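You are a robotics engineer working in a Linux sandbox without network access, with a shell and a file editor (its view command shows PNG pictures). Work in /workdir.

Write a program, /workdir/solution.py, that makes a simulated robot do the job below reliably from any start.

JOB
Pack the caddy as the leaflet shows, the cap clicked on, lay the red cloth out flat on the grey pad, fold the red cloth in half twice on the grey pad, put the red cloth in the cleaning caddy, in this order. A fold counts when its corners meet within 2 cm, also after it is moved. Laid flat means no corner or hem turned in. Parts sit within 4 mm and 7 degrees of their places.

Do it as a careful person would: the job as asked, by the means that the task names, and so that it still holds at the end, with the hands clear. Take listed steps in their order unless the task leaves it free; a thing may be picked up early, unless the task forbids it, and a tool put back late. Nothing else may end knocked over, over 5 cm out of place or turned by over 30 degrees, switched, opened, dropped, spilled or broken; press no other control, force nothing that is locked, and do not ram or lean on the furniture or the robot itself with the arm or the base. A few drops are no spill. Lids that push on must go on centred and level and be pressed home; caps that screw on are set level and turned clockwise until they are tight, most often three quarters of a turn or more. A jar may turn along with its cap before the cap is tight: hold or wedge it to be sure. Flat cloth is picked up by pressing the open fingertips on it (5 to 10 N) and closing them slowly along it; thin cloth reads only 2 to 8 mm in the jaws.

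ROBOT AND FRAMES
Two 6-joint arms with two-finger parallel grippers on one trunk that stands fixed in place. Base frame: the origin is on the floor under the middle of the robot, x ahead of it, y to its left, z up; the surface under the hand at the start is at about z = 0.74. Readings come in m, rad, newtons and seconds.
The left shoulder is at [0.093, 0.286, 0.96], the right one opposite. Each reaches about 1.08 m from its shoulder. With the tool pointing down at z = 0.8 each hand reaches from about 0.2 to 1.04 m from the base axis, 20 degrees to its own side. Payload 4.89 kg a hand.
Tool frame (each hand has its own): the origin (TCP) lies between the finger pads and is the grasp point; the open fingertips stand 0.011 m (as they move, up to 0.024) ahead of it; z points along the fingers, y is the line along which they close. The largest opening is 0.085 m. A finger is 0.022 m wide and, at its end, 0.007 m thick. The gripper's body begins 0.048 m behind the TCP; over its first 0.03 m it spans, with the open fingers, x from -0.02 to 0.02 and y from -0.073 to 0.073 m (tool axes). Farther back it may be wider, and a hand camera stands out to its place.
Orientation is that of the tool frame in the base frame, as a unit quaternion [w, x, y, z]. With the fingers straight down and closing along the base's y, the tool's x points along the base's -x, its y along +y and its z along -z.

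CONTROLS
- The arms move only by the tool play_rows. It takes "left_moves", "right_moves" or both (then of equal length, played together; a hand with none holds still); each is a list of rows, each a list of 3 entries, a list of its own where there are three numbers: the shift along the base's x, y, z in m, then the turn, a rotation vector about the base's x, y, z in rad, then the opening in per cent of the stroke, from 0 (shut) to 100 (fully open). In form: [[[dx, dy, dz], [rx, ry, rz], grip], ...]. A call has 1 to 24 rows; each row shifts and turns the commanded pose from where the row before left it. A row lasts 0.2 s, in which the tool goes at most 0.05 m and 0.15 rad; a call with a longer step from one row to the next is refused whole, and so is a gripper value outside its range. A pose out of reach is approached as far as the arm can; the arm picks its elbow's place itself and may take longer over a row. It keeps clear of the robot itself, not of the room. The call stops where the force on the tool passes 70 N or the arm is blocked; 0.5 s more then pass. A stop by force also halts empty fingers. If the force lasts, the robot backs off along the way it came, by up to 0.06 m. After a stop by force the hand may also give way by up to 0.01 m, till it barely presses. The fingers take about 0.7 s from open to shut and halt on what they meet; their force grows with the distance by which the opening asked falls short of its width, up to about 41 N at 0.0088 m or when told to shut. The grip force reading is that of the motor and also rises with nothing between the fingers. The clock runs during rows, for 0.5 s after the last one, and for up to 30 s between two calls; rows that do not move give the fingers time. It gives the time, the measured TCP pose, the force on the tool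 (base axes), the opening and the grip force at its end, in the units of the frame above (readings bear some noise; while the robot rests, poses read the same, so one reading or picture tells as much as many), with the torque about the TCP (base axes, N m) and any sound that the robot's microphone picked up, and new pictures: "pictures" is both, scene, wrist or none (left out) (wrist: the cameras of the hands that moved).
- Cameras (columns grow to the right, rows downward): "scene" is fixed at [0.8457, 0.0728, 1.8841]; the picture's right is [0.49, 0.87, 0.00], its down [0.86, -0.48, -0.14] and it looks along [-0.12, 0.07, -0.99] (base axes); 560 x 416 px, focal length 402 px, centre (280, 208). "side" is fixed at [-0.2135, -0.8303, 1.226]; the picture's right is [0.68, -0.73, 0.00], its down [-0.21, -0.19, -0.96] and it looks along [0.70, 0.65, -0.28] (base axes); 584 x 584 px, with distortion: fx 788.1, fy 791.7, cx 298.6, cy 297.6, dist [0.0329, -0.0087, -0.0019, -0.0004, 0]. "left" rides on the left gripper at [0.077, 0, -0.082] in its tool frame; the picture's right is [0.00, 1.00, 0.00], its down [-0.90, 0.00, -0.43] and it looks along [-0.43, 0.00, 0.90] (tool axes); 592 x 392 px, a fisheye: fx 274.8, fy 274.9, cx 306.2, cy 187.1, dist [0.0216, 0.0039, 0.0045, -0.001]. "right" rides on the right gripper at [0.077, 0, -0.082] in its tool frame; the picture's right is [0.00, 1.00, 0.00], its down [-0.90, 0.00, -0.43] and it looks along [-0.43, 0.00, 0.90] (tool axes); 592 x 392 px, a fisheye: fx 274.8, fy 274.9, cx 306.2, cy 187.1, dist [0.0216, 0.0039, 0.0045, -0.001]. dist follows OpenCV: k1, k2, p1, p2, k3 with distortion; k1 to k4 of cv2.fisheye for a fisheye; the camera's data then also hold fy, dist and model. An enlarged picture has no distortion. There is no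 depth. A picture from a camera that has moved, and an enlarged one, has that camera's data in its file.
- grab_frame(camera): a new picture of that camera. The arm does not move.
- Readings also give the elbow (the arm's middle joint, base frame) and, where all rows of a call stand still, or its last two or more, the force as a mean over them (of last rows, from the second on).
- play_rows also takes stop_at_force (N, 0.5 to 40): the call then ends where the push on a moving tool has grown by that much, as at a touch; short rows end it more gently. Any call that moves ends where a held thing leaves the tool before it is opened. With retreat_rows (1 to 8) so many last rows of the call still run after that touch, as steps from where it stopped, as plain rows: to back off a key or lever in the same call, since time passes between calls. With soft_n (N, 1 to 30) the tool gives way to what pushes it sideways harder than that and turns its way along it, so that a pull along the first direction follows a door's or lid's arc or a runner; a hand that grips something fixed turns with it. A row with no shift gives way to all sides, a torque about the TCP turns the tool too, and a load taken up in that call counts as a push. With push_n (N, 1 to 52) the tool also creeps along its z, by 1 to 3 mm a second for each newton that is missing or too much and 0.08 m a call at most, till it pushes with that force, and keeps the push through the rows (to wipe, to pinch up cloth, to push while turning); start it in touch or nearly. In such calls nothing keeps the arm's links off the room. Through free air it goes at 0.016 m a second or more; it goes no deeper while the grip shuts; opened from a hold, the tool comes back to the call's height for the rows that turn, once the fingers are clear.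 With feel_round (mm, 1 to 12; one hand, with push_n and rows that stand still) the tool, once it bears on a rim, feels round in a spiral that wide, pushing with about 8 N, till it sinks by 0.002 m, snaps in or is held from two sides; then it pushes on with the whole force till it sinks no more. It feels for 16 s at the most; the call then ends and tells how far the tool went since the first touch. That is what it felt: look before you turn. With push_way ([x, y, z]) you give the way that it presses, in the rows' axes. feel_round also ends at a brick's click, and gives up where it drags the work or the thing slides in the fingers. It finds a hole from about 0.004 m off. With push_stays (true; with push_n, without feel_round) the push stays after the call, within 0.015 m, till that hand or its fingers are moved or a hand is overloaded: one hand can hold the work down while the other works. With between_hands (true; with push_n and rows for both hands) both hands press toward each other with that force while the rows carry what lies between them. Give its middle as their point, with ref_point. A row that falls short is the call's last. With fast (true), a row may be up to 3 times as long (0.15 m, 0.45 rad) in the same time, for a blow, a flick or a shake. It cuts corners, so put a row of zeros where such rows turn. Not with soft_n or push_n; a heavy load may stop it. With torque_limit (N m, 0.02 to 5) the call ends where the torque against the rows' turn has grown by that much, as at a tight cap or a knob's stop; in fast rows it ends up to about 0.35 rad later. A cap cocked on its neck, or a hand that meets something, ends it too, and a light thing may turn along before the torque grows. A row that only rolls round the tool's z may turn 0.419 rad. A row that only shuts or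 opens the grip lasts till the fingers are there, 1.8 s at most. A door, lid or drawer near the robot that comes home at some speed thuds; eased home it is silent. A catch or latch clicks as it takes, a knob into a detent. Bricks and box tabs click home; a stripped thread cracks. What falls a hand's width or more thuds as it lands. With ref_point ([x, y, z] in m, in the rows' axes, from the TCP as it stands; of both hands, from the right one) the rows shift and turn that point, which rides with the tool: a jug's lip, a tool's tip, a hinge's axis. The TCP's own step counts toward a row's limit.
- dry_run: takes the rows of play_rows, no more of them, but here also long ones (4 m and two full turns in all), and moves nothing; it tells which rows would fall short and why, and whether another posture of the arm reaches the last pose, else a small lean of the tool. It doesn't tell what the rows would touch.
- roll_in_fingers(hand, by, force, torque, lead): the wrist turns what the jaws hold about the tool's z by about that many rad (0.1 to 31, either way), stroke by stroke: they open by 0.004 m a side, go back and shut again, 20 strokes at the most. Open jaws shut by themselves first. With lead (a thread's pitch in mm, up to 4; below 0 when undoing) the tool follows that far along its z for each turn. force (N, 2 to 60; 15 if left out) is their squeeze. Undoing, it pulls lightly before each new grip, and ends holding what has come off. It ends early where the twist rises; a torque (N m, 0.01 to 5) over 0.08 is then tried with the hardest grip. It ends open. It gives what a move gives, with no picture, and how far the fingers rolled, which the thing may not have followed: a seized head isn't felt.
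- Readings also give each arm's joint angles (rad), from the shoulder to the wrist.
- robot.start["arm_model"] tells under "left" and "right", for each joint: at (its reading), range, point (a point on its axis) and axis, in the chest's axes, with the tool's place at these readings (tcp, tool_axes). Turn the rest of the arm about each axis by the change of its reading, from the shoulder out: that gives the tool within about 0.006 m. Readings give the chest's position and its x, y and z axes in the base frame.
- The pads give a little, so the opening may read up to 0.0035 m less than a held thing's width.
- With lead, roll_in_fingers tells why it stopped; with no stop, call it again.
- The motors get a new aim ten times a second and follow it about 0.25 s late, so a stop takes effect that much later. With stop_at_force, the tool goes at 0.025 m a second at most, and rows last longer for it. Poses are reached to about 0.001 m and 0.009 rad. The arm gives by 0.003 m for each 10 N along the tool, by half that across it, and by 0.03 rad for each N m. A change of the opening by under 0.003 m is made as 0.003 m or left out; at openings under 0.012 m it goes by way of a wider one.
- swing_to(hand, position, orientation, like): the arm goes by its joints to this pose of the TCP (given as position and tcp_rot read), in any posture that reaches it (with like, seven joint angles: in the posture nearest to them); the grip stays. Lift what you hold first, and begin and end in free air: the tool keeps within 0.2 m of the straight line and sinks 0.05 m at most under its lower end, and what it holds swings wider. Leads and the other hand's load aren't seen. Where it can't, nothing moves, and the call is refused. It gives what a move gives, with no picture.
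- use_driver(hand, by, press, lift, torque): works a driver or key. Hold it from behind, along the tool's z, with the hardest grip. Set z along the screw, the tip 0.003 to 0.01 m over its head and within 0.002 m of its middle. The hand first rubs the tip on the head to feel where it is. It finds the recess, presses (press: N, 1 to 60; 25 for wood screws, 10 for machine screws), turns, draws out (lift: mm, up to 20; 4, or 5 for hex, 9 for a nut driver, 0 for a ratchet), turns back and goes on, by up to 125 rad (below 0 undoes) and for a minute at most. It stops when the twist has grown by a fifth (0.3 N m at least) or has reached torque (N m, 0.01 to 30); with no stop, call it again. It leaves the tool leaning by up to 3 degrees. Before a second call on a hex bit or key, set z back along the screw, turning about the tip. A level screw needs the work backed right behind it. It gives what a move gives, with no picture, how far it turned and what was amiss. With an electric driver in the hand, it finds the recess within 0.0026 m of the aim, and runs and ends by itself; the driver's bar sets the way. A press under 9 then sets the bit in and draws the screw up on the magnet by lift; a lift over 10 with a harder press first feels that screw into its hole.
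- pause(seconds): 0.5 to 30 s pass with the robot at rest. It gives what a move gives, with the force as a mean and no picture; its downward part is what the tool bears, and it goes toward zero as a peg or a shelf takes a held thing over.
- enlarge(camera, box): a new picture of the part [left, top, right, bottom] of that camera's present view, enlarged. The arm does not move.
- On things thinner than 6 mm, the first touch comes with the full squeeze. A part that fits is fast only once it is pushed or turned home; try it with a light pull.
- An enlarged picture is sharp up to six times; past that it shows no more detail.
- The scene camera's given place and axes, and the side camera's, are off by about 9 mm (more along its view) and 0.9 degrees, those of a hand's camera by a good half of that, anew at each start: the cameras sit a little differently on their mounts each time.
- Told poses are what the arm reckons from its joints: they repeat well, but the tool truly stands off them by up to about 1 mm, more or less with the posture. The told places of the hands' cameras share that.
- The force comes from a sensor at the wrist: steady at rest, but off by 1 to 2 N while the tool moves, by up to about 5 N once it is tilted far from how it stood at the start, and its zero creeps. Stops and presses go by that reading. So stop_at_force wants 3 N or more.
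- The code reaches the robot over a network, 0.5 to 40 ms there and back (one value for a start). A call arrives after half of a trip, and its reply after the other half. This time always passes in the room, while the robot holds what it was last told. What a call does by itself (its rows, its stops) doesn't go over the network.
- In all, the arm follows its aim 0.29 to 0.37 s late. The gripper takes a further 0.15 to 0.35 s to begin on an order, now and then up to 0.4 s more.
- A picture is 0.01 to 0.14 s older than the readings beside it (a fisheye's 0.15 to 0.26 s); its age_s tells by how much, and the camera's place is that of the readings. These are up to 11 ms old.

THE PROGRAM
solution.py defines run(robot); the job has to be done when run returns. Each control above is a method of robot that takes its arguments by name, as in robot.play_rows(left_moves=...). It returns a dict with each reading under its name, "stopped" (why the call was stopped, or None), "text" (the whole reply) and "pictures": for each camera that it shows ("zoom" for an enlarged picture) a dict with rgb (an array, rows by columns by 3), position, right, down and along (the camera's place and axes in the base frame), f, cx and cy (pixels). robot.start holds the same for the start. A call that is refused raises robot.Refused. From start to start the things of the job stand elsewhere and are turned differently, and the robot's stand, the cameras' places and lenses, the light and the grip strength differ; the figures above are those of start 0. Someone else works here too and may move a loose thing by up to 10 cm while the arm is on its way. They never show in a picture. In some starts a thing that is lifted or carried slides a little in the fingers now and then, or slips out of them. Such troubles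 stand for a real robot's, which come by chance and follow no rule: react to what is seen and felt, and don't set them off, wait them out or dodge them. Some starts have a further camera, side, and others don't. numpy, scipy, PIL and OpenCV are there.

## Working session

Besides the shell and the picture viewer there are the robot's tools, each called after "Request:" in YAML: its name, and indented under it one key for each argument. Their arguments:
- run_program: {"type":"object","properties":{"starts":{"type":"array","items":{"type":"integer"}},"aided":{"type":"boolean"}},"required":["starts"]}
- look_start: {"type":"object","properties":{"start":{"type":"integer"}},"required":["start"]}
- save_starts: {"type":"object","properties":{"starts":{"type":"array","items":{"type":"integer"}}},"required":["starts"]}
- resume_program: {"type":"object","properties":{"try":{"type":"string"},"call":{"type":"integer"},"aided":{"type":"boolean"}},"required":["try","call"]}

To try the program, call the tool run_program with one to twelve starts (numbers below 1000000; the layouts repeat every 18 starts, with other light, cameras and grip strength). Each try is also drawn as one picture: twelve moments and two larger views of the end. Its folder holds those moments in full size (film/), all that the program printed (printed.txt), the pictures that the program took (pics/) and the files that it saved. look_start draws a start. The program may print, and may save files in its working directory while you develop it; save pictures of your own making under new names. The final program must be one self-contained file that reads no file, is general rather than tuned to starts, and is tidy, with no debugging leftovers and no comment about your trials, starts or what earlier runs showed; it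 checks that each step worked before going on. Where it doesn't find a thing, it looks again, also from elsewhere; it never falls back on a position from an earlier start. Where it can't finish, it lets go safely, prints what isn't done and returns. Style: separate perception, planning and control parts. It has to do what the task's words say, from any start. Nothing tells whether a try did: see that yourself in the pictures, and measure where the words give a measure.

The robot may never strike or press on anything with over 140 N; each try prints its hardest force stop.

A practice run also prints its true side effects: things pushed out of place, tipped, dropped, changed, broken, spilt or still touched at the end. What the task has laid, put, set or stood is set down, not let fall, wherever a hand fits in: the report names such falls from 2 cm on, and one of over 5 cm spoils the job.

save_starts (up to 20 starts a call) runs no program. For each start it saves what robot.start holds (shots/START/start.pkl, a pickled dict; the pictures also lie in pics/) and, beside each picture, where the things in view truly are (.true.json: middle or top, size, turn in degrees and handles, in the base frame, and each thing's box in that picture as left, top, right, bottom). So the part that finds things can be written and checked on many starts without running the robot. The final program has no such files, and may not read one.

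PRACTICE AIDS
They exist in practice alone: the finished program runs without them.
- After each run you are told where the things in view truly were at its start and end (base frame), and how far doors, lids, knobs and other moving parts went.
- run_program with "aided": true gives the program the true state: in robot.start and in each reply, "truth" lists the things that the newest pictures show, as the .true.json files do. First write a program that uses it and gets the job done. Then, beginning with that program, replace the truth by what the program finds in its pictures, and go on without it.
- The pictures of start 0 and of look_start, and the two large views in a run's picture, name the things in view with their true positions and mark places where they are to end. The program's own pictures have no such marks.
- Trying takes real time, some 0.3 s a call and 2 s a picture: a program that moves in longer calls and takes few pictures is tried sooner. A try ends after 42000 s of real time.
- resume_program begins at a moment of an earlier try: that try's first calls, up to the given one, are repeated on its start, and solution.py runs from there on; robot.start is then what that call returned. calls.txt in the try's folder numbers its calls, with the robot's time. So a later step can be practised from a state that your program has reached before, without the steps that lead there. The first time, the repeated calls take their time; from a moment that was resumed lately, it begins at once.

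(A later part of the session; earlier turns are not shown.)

```bash
cd /workdir/dev; cat src/72_survey.py src/75_pack.py; cat e7.py; cat build.py
```

```text
# ======================================================================================
# Control: looking
# ======================================================================================

FAIR_FIT, GOOD_FIT = 0.55, 0.68


class Survey:
    """Takes pictures, and keeps the room up to date with what they show."""

    def __init__(self, rig, room):
        self.rig, self.room = rig, room
        self.views = {part: [] for part in PARTS}
        self.cap_known = False

    def begin(self):
        """Finds the pad, and from its outline how each camera sits on its mount."""
        rig, room = self.rig, self.room
        rig.move(PARKING)
        for _ in range(3):
            scene = rig.look("scene")
            room.pad = Pad.spot(scene)
            if room.pad:
                break
        else:
            raise Trouble("the grey pad is not to be seen")
        seen, room.leaflet = room.pad, spot_leaflet(scene, room.pad)
        for _ in range(2):
            views = self.pad_views("left", 1.0) + self.pad_views("right", -1.0)
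            guess = next(filter(None, map(Pad.spot, views)), room.pad)
            room.pad, shares = calibrate(guess, views, 0.05, 0.01)
            log("calibrated", room.pad.p, np.round(shares, 2))  #D
            if np.median(shares) > 0.6:
                break
        room.pad = calibrate(self.touch_pad(), views, 0.005)[0]
        log("touched", room.pad.p)  #D
        rig.park()
        aim_camera(scene, seen.p, room.pad.p)
        calibrate(room.pad, [rig.zoom("scene", room.pad.p, 0.56)], 1e-5)
        room.outline = spot_table(scene, room.table)

    def touch_pad(self):
        """The pad's pose, with its height as the shut fingertips feel it."""
        rig, pad = self.rig, self.room.pad
        tool = Pose(pad.apply([-0.08, -0.06, finger_reach(0.0)]), tool_axes())
        rig.travel("right", tool.raised(0.04), 0.0)
        touched = (rig.move({"right": tool.raised(0.006)}, step=0.005, stop_at_force=4.0)
                   or rig.move({"right": tool.raised(-0.008)}, step=0.001, stop_at_force=3.0))
        height = rig.pose("right").p[2] - tool.p[2]
        rig.move({"right": tool.raised(0.04)})
        return pad.raised(height) if touched and abs(height) < 0.006 else pad

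    def pad_views(self, hand, side):
        rig, views = self.rig, []
        rig.park(other_hand(hand))
        for yaws, leans in (((0.0,), (0.45,)), ((-1.5 * side, -1.2 * side), (-0.2, 0.0, 0.2)),
                            ((0.0,), (-0.1, 0.1)), ((1.5 * side, 1.2 * side), (-0.2, 0.0, 0.2)),
                            ((2.6 * side, 2.2 * side), (-0.5, -0.7))):
            pose = plan_look(rig.arms[hand], rig.cameras[hand].mount, self.room.pad.p, 0.38,
                             self.room, yaws, leans)
            if pose:
                rig.travel(hand, pose)
                views.append(rig.look(hand))
        return views

    def screened(self, view, without=None):
        return view.behind(self.room.boxes(without, cloth=False))

    def overview(self):
        """Finds the caddy, the leaflet, the loose parts and the cloth with the scene camera."""
        rig, room = self.rig, self.room
        rig.park()
        scene = rig.look("scene")
        room.leaflet = spot_leaflet(scene, room.pad)
        rough = Caddy.spot(scene, room.table) or room.caddy
        if rough is None:
            raise Trouble("the caddy is not to be seen")
        room.caddy = rough
        zooms = [rig.zoom("scene", rough.raised(Caddy.HEIGHT).p, 0.42)]
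        room.caddy = Caddy.refine(rough, [zooms[0].behind(room.part_boxes())], 0.01)[0]
        earlier, room.loose = room.loose, {}
        for part in (BOTTLE, ERASER, BRUSH, CAP):
            if part in room.packed:
                continue
            hints = [scene.on_level(middle, room.table + 0.02)
                     for middle in colour_blobs(self.screened(scene), part.key, room.outline)[:3]]
            for hint in ([earlier[part].p] if part in earlier else []) + hints:
                view = next((z for z in zooms if z.frames(hint, 75)), None)
                if view is None:
                    view = rig.zoom("scene", hint, 0.42)
                    zooms.append(view)
                if self.spot(part, view, FAIR_FIT):
                    break
        room.heap = spot_heap(scene.behind(room.part_boxes()), room.table, room.outline)
        told(self)  #D

    def cloth(self):
        """Finds the caddy and the cloth, and takes the cloth's shape from an enlarged view."""
        rig, room = self.rig, self.room
        for _ in range(3):
            self.overview()
            if room.heap:
                middle = at_height(room.heap.pose.p, room.level_at(room.heap.pose.p) + 0.002)
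                size = max(2 * np.linalg.norm(room.heap.half[:2]) + 0.06, 0.3)
                sheet = Sheet(rig.zoom("scene", middle, size).behind(room.part_boxes() + [room.leaflet]),
                              middle, size + 0.04, room.outline)
                if sheet.area:
                    return sheet
        raise Trouble("the cloth is not to be seen")

    def spot(self, part, view, least):
        view = self.screened(view, part)
        pose, score = spot_part(part, view, self.room.outline, self.room.level_at)
        log("  spot", part.name, view.camera.name, round(score, 2), pose and pose.p)  #D
        if score > least:
            self.room.loose[part], self.views[part] = pose, [view]
            self.cap_known &= part is not CAP
        return score > least

    def peer(self, hand, point, distance, **choices):
        """Takes the hand's camera to where it looks at the point; tells whether it could."""
        rig = self.rig
        pose = plan_look(rig.arms[hand], rig.cameras[hand].mount, point, distance, self.room, **choices)
        if pose:
            rig.park(other_hand(hand))
            rig.travel(hand, pose, STROKE)
        return pose is not None

    def find(self, part):
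        """Looks for a part with the scene camera, then with the hands' cameras all over the table."""
        rig, room = self.rig, self.room
        self.overview()
        seat = room.seat(part)
        if part not in room.loose or np.linalg.norm((room.loose[part].p - seat.p)[:2]) < 0.03:
            self.check_seat(part)
        for y, x in itertools.product((0.3, 0.0, -0.3, 0.55, -0.55), (-0.08, 0.16)):
            hand, point = HANDS[y < 0], room.pad.apply([x, y, 0.0])
            if part not in room.loose and self.peer(hand, point, 0.4):
                self.spot(part, rig.zoom(hand, point, 0.42), GOOD_FIT)
        if part not in room.loose:
            raise Trouble("the %s is not to be seen" % part.name)

    def close_up(self, hand, part, pose):
        return self.screened(self.rig.zoom(hand, pose.p, 1.1 * part.size.max() + 0.05), part)

    def check_loose(self, hand, part):
        """Takes a close look at a loose part, and finds it anew if it has been moved."""
        room = self.room
        view = self.close_up(hand, part, room.loose[part])
        pose, score = refine_part(part, room.loose[part], [view])
        unmoved = np.linalg.norm(pose.p - room.loose[part].p) < 0.004
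        log("  check", part.name, round(score, 2), off(self.rig, part, pose))  #D
        if score > GOOD_FIT:
            self.views[part] = self.views[part][-2:] + [view] if unmoved else [view]
            room.loose[part] = refine_part(part, pose, self.views[part], reaches=(0.004, 0.003))[0]
            log("  joint", len(self.views[part]), off(self.rig, part, room.loose[part]))  #D
            return room.loose[part]
        propped, score = refine_part(part, pose, self.views[part][-2:] + [view],
                                     (0.01, 0.01, 0.01, 0.2, 0.2, 0.2), (0.015, 0.008, 0.004, 0.002))
        log("  propped", round(score, 2), off(self.rig, part, propped))  #D
        if not self.spot(part, self.rig.zoom(hand, pose.p, 0.4), max(score - 0.05, FAIR_FIT)):
            if score < GOOD_FIT:
                del room.loose[part]
                raise Trouble("the %s is not where it was seen" % part.name)
            room.loose[part], self.views[part] = propped, self.views[part] + [view]
        return room.loose[part]

    def check_cap(self):
        """Looks at an end of the loose cap, to tell its open end from its top."""
        rig, room = self.rig, self.room
        cap = room.loose[CAP]
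        for hand in sorted(HANDS, key=lambda h: np.linalg.norm(cap.p - rig.arms[h].base)):
            endwise = wrap(bearing(cap.R[:, 2]) - rig.arms[hand].outward(cap.p), math.pi)
            choices = {} if abs(cap.R[2, 2]) > 0.7 else dict(
                yaws=endwise + np.array([0.0, 0.5, -0.5, 0.8, -0.8]), leans=(0.35, 0.6))
            if self.peer(hand, cap.p, 0.22, **choices):
                cap = self.check_loose(hand, CAP)
                view = self.views[CAP][-1]
                seen = refine_part(CAP, cap, [view], reaches=(0.003, 0.0015))[0]
                facing = cap.R[:, 2] @ unit(view.pose.p - cap.p)
                log("  hollow", round(hollowness(view, seen), 2), round(facing, 2))  #D
                if abs(facing) > 0.3:
                    if (hollowness(view, seen) > 0.2) == (facing > 0):
                        room.loose[CAP] = Pose(cap.p, cap.R * [1, -1, -1])
                    self.cap_known = True
                    return

    def check_caddy(self, hand, point):
        """Takes a close look at the caddy round a point; returns how far that point has moved."""
        rig, room = self.rig, self.room
        part, held = rig.loads[hand] or (None, None)
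        screens = room.part_boxes(part) + (part.boxes(rig.pose(hand) @ held) if part else [])
        before = room.caddy
        pose, share = Caddy.refine(before, [rig.zoom(hand, point, 0.3).behind(screens)])
        log("  caddy", round(share, 2), caddy_off(rig, pose))  #D
        if share < FAIR_FIT:
            wide = rig.look(hand).behind(screens)
            guesses = [before, Caddy.spot(rig.look("scene"), room.table), Caddy.spot(wide, room.table)]
            pose, share = max((Caddy.refine(guess, [wide], 0.02) for guess in guesses if guess),
                              key=lambda fit: fit[1])
            log("  caddy anew", round(share, 2), caddy_off(rig, pose))  #D
            if share < 0.4:
                raise Trouble("the caddy is not where it was seen")
        room.caddy = pose
        return np.linalg.norm((pose @ before.inverse()).apply(point) - point)

    def check_seat(self, part):
        """Looks at a part's place; a part that is seen there counts as loose at that pose."""
        room = self.room
        elsewhere, room.loose[part] = room.loose.get(part), room.seat(part).raised(0.01)
        reached = self.peer("right", room.seat(part).p, 0.24, leans=np.arange(0.2, 0.9, 0.1))
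        del room.loose[part]
        if not reached:
            raise Trouble("the caddy is out of reach")
        self.check_caddy("right", room.seat(part).p)
        seat = room.seat(part)
        view = self.close_up("right", part, seat)
        fits = [refine_part(part, seat.raised(height), [view], (0.001, 0.001, 0.004, 0.03, 0.03, 0.05),
                            (0.006, 0.004, 0.002)) for height in (0.0, 0.01, 0.02)]
        pose, score = max(fits, key=lambda fit: fit[1] - 4.0 * abs(fit[0].p[2] - seat.p[2]))
        log("  seated", part.name, [round(f[1], 2) for f in fits], (pose.p - seat.p) * 1000, round(part.offset(pose, seat)[1], 3), off(self.rig, part, pose))  #D
        if score > 0.45:
            room.loose[part], self.views[part] = pose, []
        elif elsewhere:
            room.loose[part] = elsewhere
# ======================================================================================
# Control: packing the caddy
# ======================================================================================

CAP_DEPTH = 0.026


class Packer:
    """Takes each part to its seat."""

    def __init__(self, rig, room, survey):
        self.rig, self.room, self.survey = rig, room, survey

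    def pack(self, part):
        room, planner = self.room, PartPlanner(part, self.rig.arms, self.room)
        problem = "it does not get there"
        for _ in range(14):
            try:
                if part not in room.loose:
                    self.survey.find(part)
                if self.in_seat(part) and self.finish(part):
                    room.packed.add(part)
                    del room.loose[part]
                    return
                if part is CAP and not self.survey.cap_known:
                    self.survey.check_cap()
                transfer = planner.first_transfer(room.loose[part])
                log(part.name, transfer.hand, transfer.source.p, transfer.target.p, round(transfer.cost, 1), transfer.grasp.width, transfer.grasp.depth)  #D
                if self.pick(part, transfer):
                    self.deliver(part, transfer)
            except Trouble as trouble:
                problem = trouble
                log("TROUBLE", trouble)  #D
                self.recover(part, planner)
        raise Trouble("the %s is not packed: %s" % (part.name, problem))

    def in_seat(self, part, proud=0.025):
        """Whether the part stands in its place, at most this much too high."""
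        pose, seat = self.room.loose[part], self.room.seat(part)
        return (np.linalg.norm((pose.p - seat.p)[:2]) < 0.007 and pose.p[2] - seat.p[2] < proud
                and part.offset(pose, seat)[1] < 0.14)

    def finish(self, part):
        """Presses the cap on, or a part home that stands proud; tells whether it then sits well."""
        if part is CAP or not self.in_seat(part, 0.004):
            self.press(part, (20.0, 35.0, 50.0) if part is CAP else (8.0,))
            self.room.loose.pop(part)
            self.survey.check_seat(part)
            if part not in self.room.loose:
                raise Trouble("the %s has left its place" % part.name)
        return self.in_seat(part, 0.005)

    def pick(self, part, transfer):
        """Takes the part up, unless it turns out to be elsewhere."""
        rig, hand, grasp, source = self.rig, transfer.hand, transfer.grasp, transfer.source
        rig.park(other_hand(hand))
        for high in (True, False):
            ready = backed_off(source @ grasp.tool, STAND_OFF)
            if high:
                lowest = placed_balls(ready, STROKE)[:, 2].min()
                ready = rig.arms[hand].drawn_in(ready.raised(max(self.room.table + 0.16 - lowest, 0.03)))
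            rig.travel(hand, ready, grasp.opening)
            source = part.nearest_twin(self.survey.check_loose(hand, part), source)
            shift, twist = part.offset(source, transfer.source)
            if shift > 0.012 or twist > 0.2:
                return False
        tool = source @ grasp.tool
        rig.move({hand: backed_off(tool, STAND_OFF - 0.01)})
        if rig.move({hand: tool}, step=0.005, stop_at_force=8.0):
            raise Trouble("the fingers met something on their way to the %s" % part.name)
        del self.room.loose[part]
        rig.grip({hand: grasp.closing})
        held = rig.pose(hand).inverse() @ source
        rig.loads[hand] = (part, grasp.tool.inverse().shifted((held.p - grasp.tool.inverse().p) * [1, 0, 1]))
        log("  held", part.name, off(rig, part, rig.pose(hand) @ rig.loads[hand][1]))  #D
        self.check_grip(hand, grasp)
        rig.move({hand: rig.pose(hand).raised(0.045)}, step=0.015)
        self.check_grip(hand, grasp)
        return True

    def holding(self, hand):
        return self.rig.squeeze(hand) > 3.0 and self.rig.gap(hand) > self.rig.asked[hand] + 0.0008

    def check_grip(self, hand, grasp):
        if not self.holding(hand) or self.rig.gap(hand) > grasp.width + 0.003:
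            part, self.rig.loads[hand] = self.rig.loads[hand][0], None
            raise Trouble("the fingers do not hold the %s" % part.name)

    def carrying(self, hand, pose):
        """The tool's pose that puts the held part at this pose."""
        return pose @ self.rig.loads[hand][1].inverse()

    def deliver(self, part, transfer):
        """Puts the held part where the transfer ends."""
        if np.linalg.norm(transfer.target.p - self.room.seat(part).p) > 0.03:
            self.set_down(transfer.hand, transfer.target, transfer.grasp.opening)
        else:
            self.insert(transfer.hand, part, transfer)
            self.release(transfer.hand, transfer.grasp.width + 0.014)
            self.survey.check_seat(part)

    def set_down(self, hand, target, opening):
        rig = self.rig
        tool = self.carrying(hand, target)
        rig.travel(hand, tool.raised(SLIDE + 0.015))
        if not rig.move({hand: tool.raised(0.005)}, step=0.004, stop_at_force=4.0):
            rig.move({hand: tool.raised(-0.006)}, step=0.0015, stop_at_force=3.0)
        part = rig.loads[hand][0]
        self.room.loose[part], self.survey.views[part] = target, []
        self.release(hand, opening)

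    def release(self, hand, opening):
        rig = self.rig
        rig.grip({hand: opening})
        rig.loads[hand] = None
        rig.move({hand: rig.arms[hand].drawn_in(backed_off(rig.pose(hand), STAND_OFF))}, step=0.02)

    def insert(self, hand, part, transfer):
        rig, room = self.rig, self.room
        depth = CAP_DEPTH if part is CAP else Caddy.SOCKET_DEPTH

        def seated():
            return self.carrying(hand, part.nearest_twin(room.seat(part), transfer.target))

        for _ in range(2):
            for _ in range(3):
                rig.travel(hand, seated().raised(depth + SLIDE + 0.005))
                self.check_grip(hand, transfer.grasp)
                if self.survey.check_caddy(hand, room.seat(part).raised(depth).p) < 0.01:
                    break
            if self.lower(hand, seated(), depth):
                return
            rig.move({hand: rig.pose(hand).raised(SLIDE)}, step=0.01)
        raise Trouble("the %s does not go into its place" % part.name)

    def lower(self, hand, seated, depth):
        """Lowers the held part by touch, as it may have slid down in the fingers; tells if it went in."""
        rig = self.rig

        def height():
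            return rig.pose(hand).p[2] - seated.p[2]

        rig.move({hand: seated.raised(depth + SLIDE)}, step=0.01)
        touched = (rig.move({hand: seated.raised(depth + 0.005)}, step=0.004, stop_at_force=4.0)
                   or rig.move({hand: seated.raised(depth - 0.008)}, step=0.0015, stop_at_force=4.0))
        rim = max(height(), depth)
        log("  lowered", touched, round(1000 * height(), 1))  #D
        if touched and not rig.heard("snap"):
            rig.grip({hand: rig.asked[hand]}, rows=2, push_n=9.0, feel_round=3.0, push_way=[0, 0, -1])
        if rig.heard("snap"):
            return True
        if height() > rim - 0.0015:
            return False
        rig.move({hand: rig.pose(hand).raised(0.006 - height())}, step=0.004, stop_at_force=12.0)
        if rig.heard("snap"):
            return True
        rig.move({hand: rig.pose(hand).raised(-0.004 - height())}, step=0.0015, stop_at_force=8.0)
        log("  down", round(1000 * height(), 1))  #D
        return rig.heard("snap") or height() < rim - 0.004

    def press(self, part, forces):
        """Presses a part home with the shut fingertips, harder and harder until it clicks."""
        rig, room = self.rig, self.room

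        def on_top():
            top = room.seat(part).raised(part.size[2] / 2 + finger_reach(0.0)).p
            return Pose(top, tool_axes(rig.arms["right"].outward(top)))

        rig.park("left")
        rig.travel("right", on_top().raised(0.06), 0.0)
        self.survey.check_caddy("right", room.seat(part).p)
        rig.move({"right": on_top().raised(0.035)}, step=0.02)
        if not rig.move({"right": on_top().raised(0.008)}, step=0.004, stop_at_force=4.0):
            rig.move({"right": on_top().raised(-0.005)}, step=0.002, stop_at_force=4.0)
        for force in forces:
            rig.grip({"right": 0.0}, rows=6, push_n=force)
            if rig.heard("snap", "click"):
                break
        rig.move({"right": on_top().raised(0.06)}, step=0.02)

    def recover(self, part, planner):
        """Frees the hands after trouble, and forgets where the part was."""
        rig = self.rig
        for hand in HANDS:
            if rig.loads[hand] and self.holding(hand):
                self.set_aside(hand, part, planner)
            elif np.linalg.norm(rig.pose(hand).p - PARKING[hand].p) > 0.01:
                self.release(hand, min(rig.gap(hand) + 0.015, STROKE))
        self.room.loose.pop(part, None)

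    def set_aside(self, hand, part, planner):
        rig = self.rig
        grasp = Grasp(rig.loads[hand][1].inverse(), rig.gap(hand) + 0.005, 0.0, 0.019)
        self.set_down(hand, planner.resting_place(hand, grasp), grasp.opening)
def run(robot):
    note(robot.start)
    room = Room(); rig = Rig(robot, room); survey = Survey(rig, room); packer = Packer(rig, room, survey)
    try:
        survey.begin(); checkpoint(rig, 'begin')
        for part in PARTS:
            survey.overview()
            packer.pack(part); checkpoint(rig, part.name.split()[-1])
        rig.park(); rig.look('scene')
    except Exception:
        log(traceback.format_exc())
import glob,sys,os
D=os.path.dirname(os.path.abspath(__file__))
def source(): return "\n\n".join(open(f).read().rstrip()+"\n" for f in sorted(glob.glob(D+'/src/*.py')))
if __name__=='__main__':
    s=source()
    open(D+'/lib.py','w').write(s)
    for extra in sys.argv[1:]:
        s+="\n\n"+open(extra).read()
    compile(s,'solution.py','exec')
    open(D+'/../solution.py','w').write(s)
    print(len(s.splitlines()),'lines')
```

```bash
cd /workdir/dev; cat mk.py ed.py see.sh; ls ../runs/028_start5 ../runs/027_start5 | head -80; tail -30 ../runs/028_start5/log.txt | cut -c1-220; grep -n "class Caddy" -A28 src/30_fixtures.py
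```

```text
"""mk.py run cp body.py : build a resumable test"""
import sys,pickle,subprocess
d=open(f'/workdir/runs/{sys.argv[1]}/cp_{sys.argv[2]}.pkl','rb').read()
body=open(sys.argv[3]).read()
open('/tmp/body.py','w').write('CP=%r\n'%d+'''
def run(robot):
    open('cp.pkl','wb').write(CP)
    try:
        room, rig, survey = resumed(robot, 'cp.pkl'); LIMIT[0] = rig.reading['time_s'] + 500
        body(rig, room, survey)
    except Exception:
        log(traceback.format_exc())
'''+body)
subprocess.run(['python3','build.py','dbg.py','/tmp/body.py'])
def sub(f,a,b):
    f='/workdir/dev/src/'+f if '/' not in f else f
    s=open(f).read(); assert s.count(a)==1,(f,a,s.count(a)); open(f,'w').write(s.replace(a,b))
def between(f,a,b,new):
    f='/workdir/dev/src/'+f if '/' not in f else f
    s=open(f).read(); i=s.index(a); j=s.index(b,i+1) if b else len(s); open(f,'w').write(s[:i]+new+s[j:])
#!/bin/bash
# see.sh run [cols width]
cd /workdir; rm -f v/a.png; grep -v '^    t\|^overview\|^    [a-z~]\|^     ' runs/$1/log.txt | cut -c1-${W:-260}
python3 dev/mont.py v/a.png ${2:-5} ${3:-370} $(ls -tr runs/$1/tip*.png runs/$1/sheet*.png 2>/dev/null | sort)
../runs/027_start5:
calls.txt
cp_begin.pkl
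cp_flat.pkl
cp_fold1.pkl
cp_folded.pkl
cp_spread.pkl
film
film.png
log.txt
pics
printed.txt
sheet01.pkl
sheet01.png
sheet02.png
sheet03.pkl
sheet03.png
sheet04.png
sheet05.png
sheet06.pkl
sheet06.png
sheet07.pkl
sheet07.png
sheet08.pkl
sheet08.png
sheet09.pkl
sheet09.png
sheet10.png
sheet11.pkl
sheet11.png
solution.py
tip02_001_l_down.png
tip02_002_r_down.png
tip02_003_l_up.png
tip02_004_r_up.png
tip04_005_l_down.png
tip04_006_r_down.png
tip04_007_l_up.png
tip04_008_r_up.png

../runs/028_start5:
calls.txt
cp.pkl
film
film.png
log.txt
pics
printed.txt
sheet01.pkl
sheet01.png
solution.py
tip01_001_r_open.png
tip01_002_l_a0.png
tip01_003_r_a0.png
tip01_004_side_a0.png
tip01_005_l_a25.png
tip01_006_side_a25.png
tip01_007_l_a50.png
tip01_008_side_a50.png
tip01_009_l_open.png
tip01_010_l_b0.png
tip01_011_side_b0.png
tip01_012_side_both.png
tip01_013_side_up.png
overview caddy  heap (array([ 0.83 , -0.075,  0.77 ]), array([0.0725, 0.1475, 0.03  ]))
SHEET 1 fold1 area 0.515 true 0.51 [[979, -5, 746], [683, -4, 745], [677, -9, 745], [974, -5, 745]] hems ['310/291', '297/278', '150/140', '152/120'] t270 real 1196
  QUAD [[978, -154], [982, -5], [677, -2], [681, -151]] len [148. 306. 149. 297.] blunt [2. 3. 9. 2.] dents [2. 6. 6. 1.] bulge 2
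  PLAN cost 0.1 way [-1.  0.  0.]  l [ 0.83  -0.021  0.746] yaw -1.57 lean 0.09 draw 0 -> [ 0.768 -0.018  0.75 ] swing -0.00 lean 0.09 r [ 0.83  -0.135  0.746] yaw -4.71 lean 0.09 draw -0 -> [ 0.768 -0.133  0.75 ] swing 
    t277.0 17  r [ 0.8298 -0.142   0.8097] gap 42.5 gf 0 F [-0.4 -1.2 -0.3]  
    t281.6 19  l [ 0.8299 -0.024   0.8264] gap 60.5 gf 0 F [0.2 0.2 0.7]  
    t283.7 4 {'stop_at_force': 5.0} r [ 0.83   -0.142   0.7728] gap 42.5 gf 0 F [-0.4 -0.2  0.8]  
    t285.5 6 {'push_n': 7.0} r [ 0.8303 -0.142   0.7681] gap 42.5 gf 2 F [-1.3 -0.5  7.7]  
  press right F 7.7 off 19 z 0.7466
    t296.2 13  r [ 0.8301 -0.1416  0.7701] gap 4.8 gf 7 F [ 0.5 -1.3  7.9]  
  SHOT a0 0.49 [[979, -20, 745], [685, -22, 746], [679, -27, 746], [974, -19, 745]] 0.765 ['l gap 60.5 gf 0', 'r gap 4.8 gf 7']
    t300.7 4  r [ 0.829  -0.1397  0.7915] gap 4.8 gf 5 F [-0.1 -0.1  0.3]  
  SHOT a25 0.48 [[978, -23, 745], [685, -22, 746], [679, -28, 746], [973, -21, 745]] 0.783 ['l gap 60.5 gf 0', 'r gap 4.8 gf 5']
    t304.3 4  r [ 0.8294 -0.1323  0.8211] gap 4.8 gf 6 F [-0.2 -0.9 -0.4]  
  SHOT a50 0.44 [[975, -33, 746], [688, -32, 746], [683, -38, 746], [971, -31, 745]] 0.811 ['l gap 60.5 gf 0', 'r gap 4.8 gf 5']
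    t309.3 6 {'stop_at_force': 5.0} l [ 0.8299 -0.0243  0.7707] gap 60.5 gf 0 F [ 0.  -0.2  1. ]  
    t311.1 6 {'push_n': 3.0} l [ 0.83   -0.0242  0.7676] gap 60.5 gf 0 F [-0.1 -0.2  1.7]  
    t312.9 6 {'push_n': 3.0} l [ 0.83   -0.0244  0.7671] gap 60.5 gf 1 F [ 0.2 -0.1  3.3]  
  press left F 3.3 off -11 z 0.7492
    t328.4 13  l [ 0.8302 -0.0247  0.7722] gap 4.4 gf 14 F [ 0.7 -0.6  8. ]  
  SHOT b0 0.4 [[950, -18, 746], [714, -19, 746], [703, -25, 746], [947, -18, 745]] 0.811 ['l gap 4.4 gf 14', 'r gap 4.4 gf 6']
    t332.6 7  r [ 0.829  -0.1427  0.8209] gap 4.4 gf 5 F [-0.5  0.9  0. ] l [ 0.8286 -0.0227  0.8172] gap 4.4 gf 14 F [ 0.  -0.8 -0.4]  
  SHOT both 0.35 [[933, -5, 746], [725, -11, 746], [711, -18, 746], [930, -6, 745]] 0.822 ['l gap 4.4 gf 14', 'r gap 4.4 gf 6']
    t335.4 6  r [ 0.8301 -0.1423  0.9203] gap 4.4 gf 5 F [ 0.1 -0.1 -0.4] l [ 0.8297 -0.0235  0.9211] gap 4.4 gf 13 F [ 0.2 -0.1  0. ]  
  SHOT up 0.1 [[849, 2, 787], [827, 4, 790], [839, -9, 763], [860, -21, 780]] 0.925 ['l gap 4.4 gf 14', 'r gap 4.4 gf 6']
83:class Caddy:
84-    """The caddy; its frame lies under its middle, with x toward the block of sockets."""
85-
86-    SIZE, BLOCK, HEIGHT = (0.28, 0.224), 0.07, 0.042
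87-    WALL, WALL_HEIGHT, FLOOR, SOCKET_DEPTH = 0.007, 0.028, 0.006, 0.034
88-    TRAY_MIDDLE = np.array([-0.031, 0.0, FLOOR])
89-    ROUND_SOCKET = np.array([0.105, 0.068, HEIGHT])
90-    WIDE_SOCKET = np.array([0.105, -0.003, HEIGHT])
91-    SMALL_SOCKET = np.array([0.105, -0.072, HEIGHT])
92-
93-    @classmethod
94-    def edges(cls, eye):
95-        edges = (Edges.ring(cls.ROUND_SOCKET, 0.022, BRIGHT, inward=True)
96-                 + Edges.frame(cls.WIDE_SOCKET, (0.047, 0.027), BRIGHT, 0.003, inward=True)
97-                 + Edges.frame(cls.SMALL_SOCKET, (0.018, 0.018), BRIGHT, 0.002, inward=True))
98-        top = Edges.frame(np.array([0.105, 0.0, cls.HEIGHT]), (cls.BLOCK, cls.SIZE[1]), WOODEN)
99-        top = top.only((top.outward[:, 0] > -0.5) & (((eye - top.points) * top.outward).sum(1) < 0))
100-        foot = Edges.frame(np.zeros(3), cls.SIZE, WOODEN, 0.008)
101-        return edges + top + foot.only(((eye - foot.points) * foot.outward).sum(1) > 0.02)
102-
103-    @classmethod
104-    def spot(cls, view, table):
105-        plan = Plan(at_height(WORK_AREA[0], table + 0.025), WORK_AREA[1], 0.005)
106-        colours = Colours(plan.picture(view))
107-        score, pose = best_rectangle(plan, colours.wood, ~colours.wood, cls.SIZE,
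108-                                     np.radians(np.arange(-90, 90, 4)))
109-        if score < 0.65:
110-            return None
111-        guesses = [Pose(at_height(pose.p, table), pose.R @ turn(UP * a)) for a in (0, math.pi)]
```

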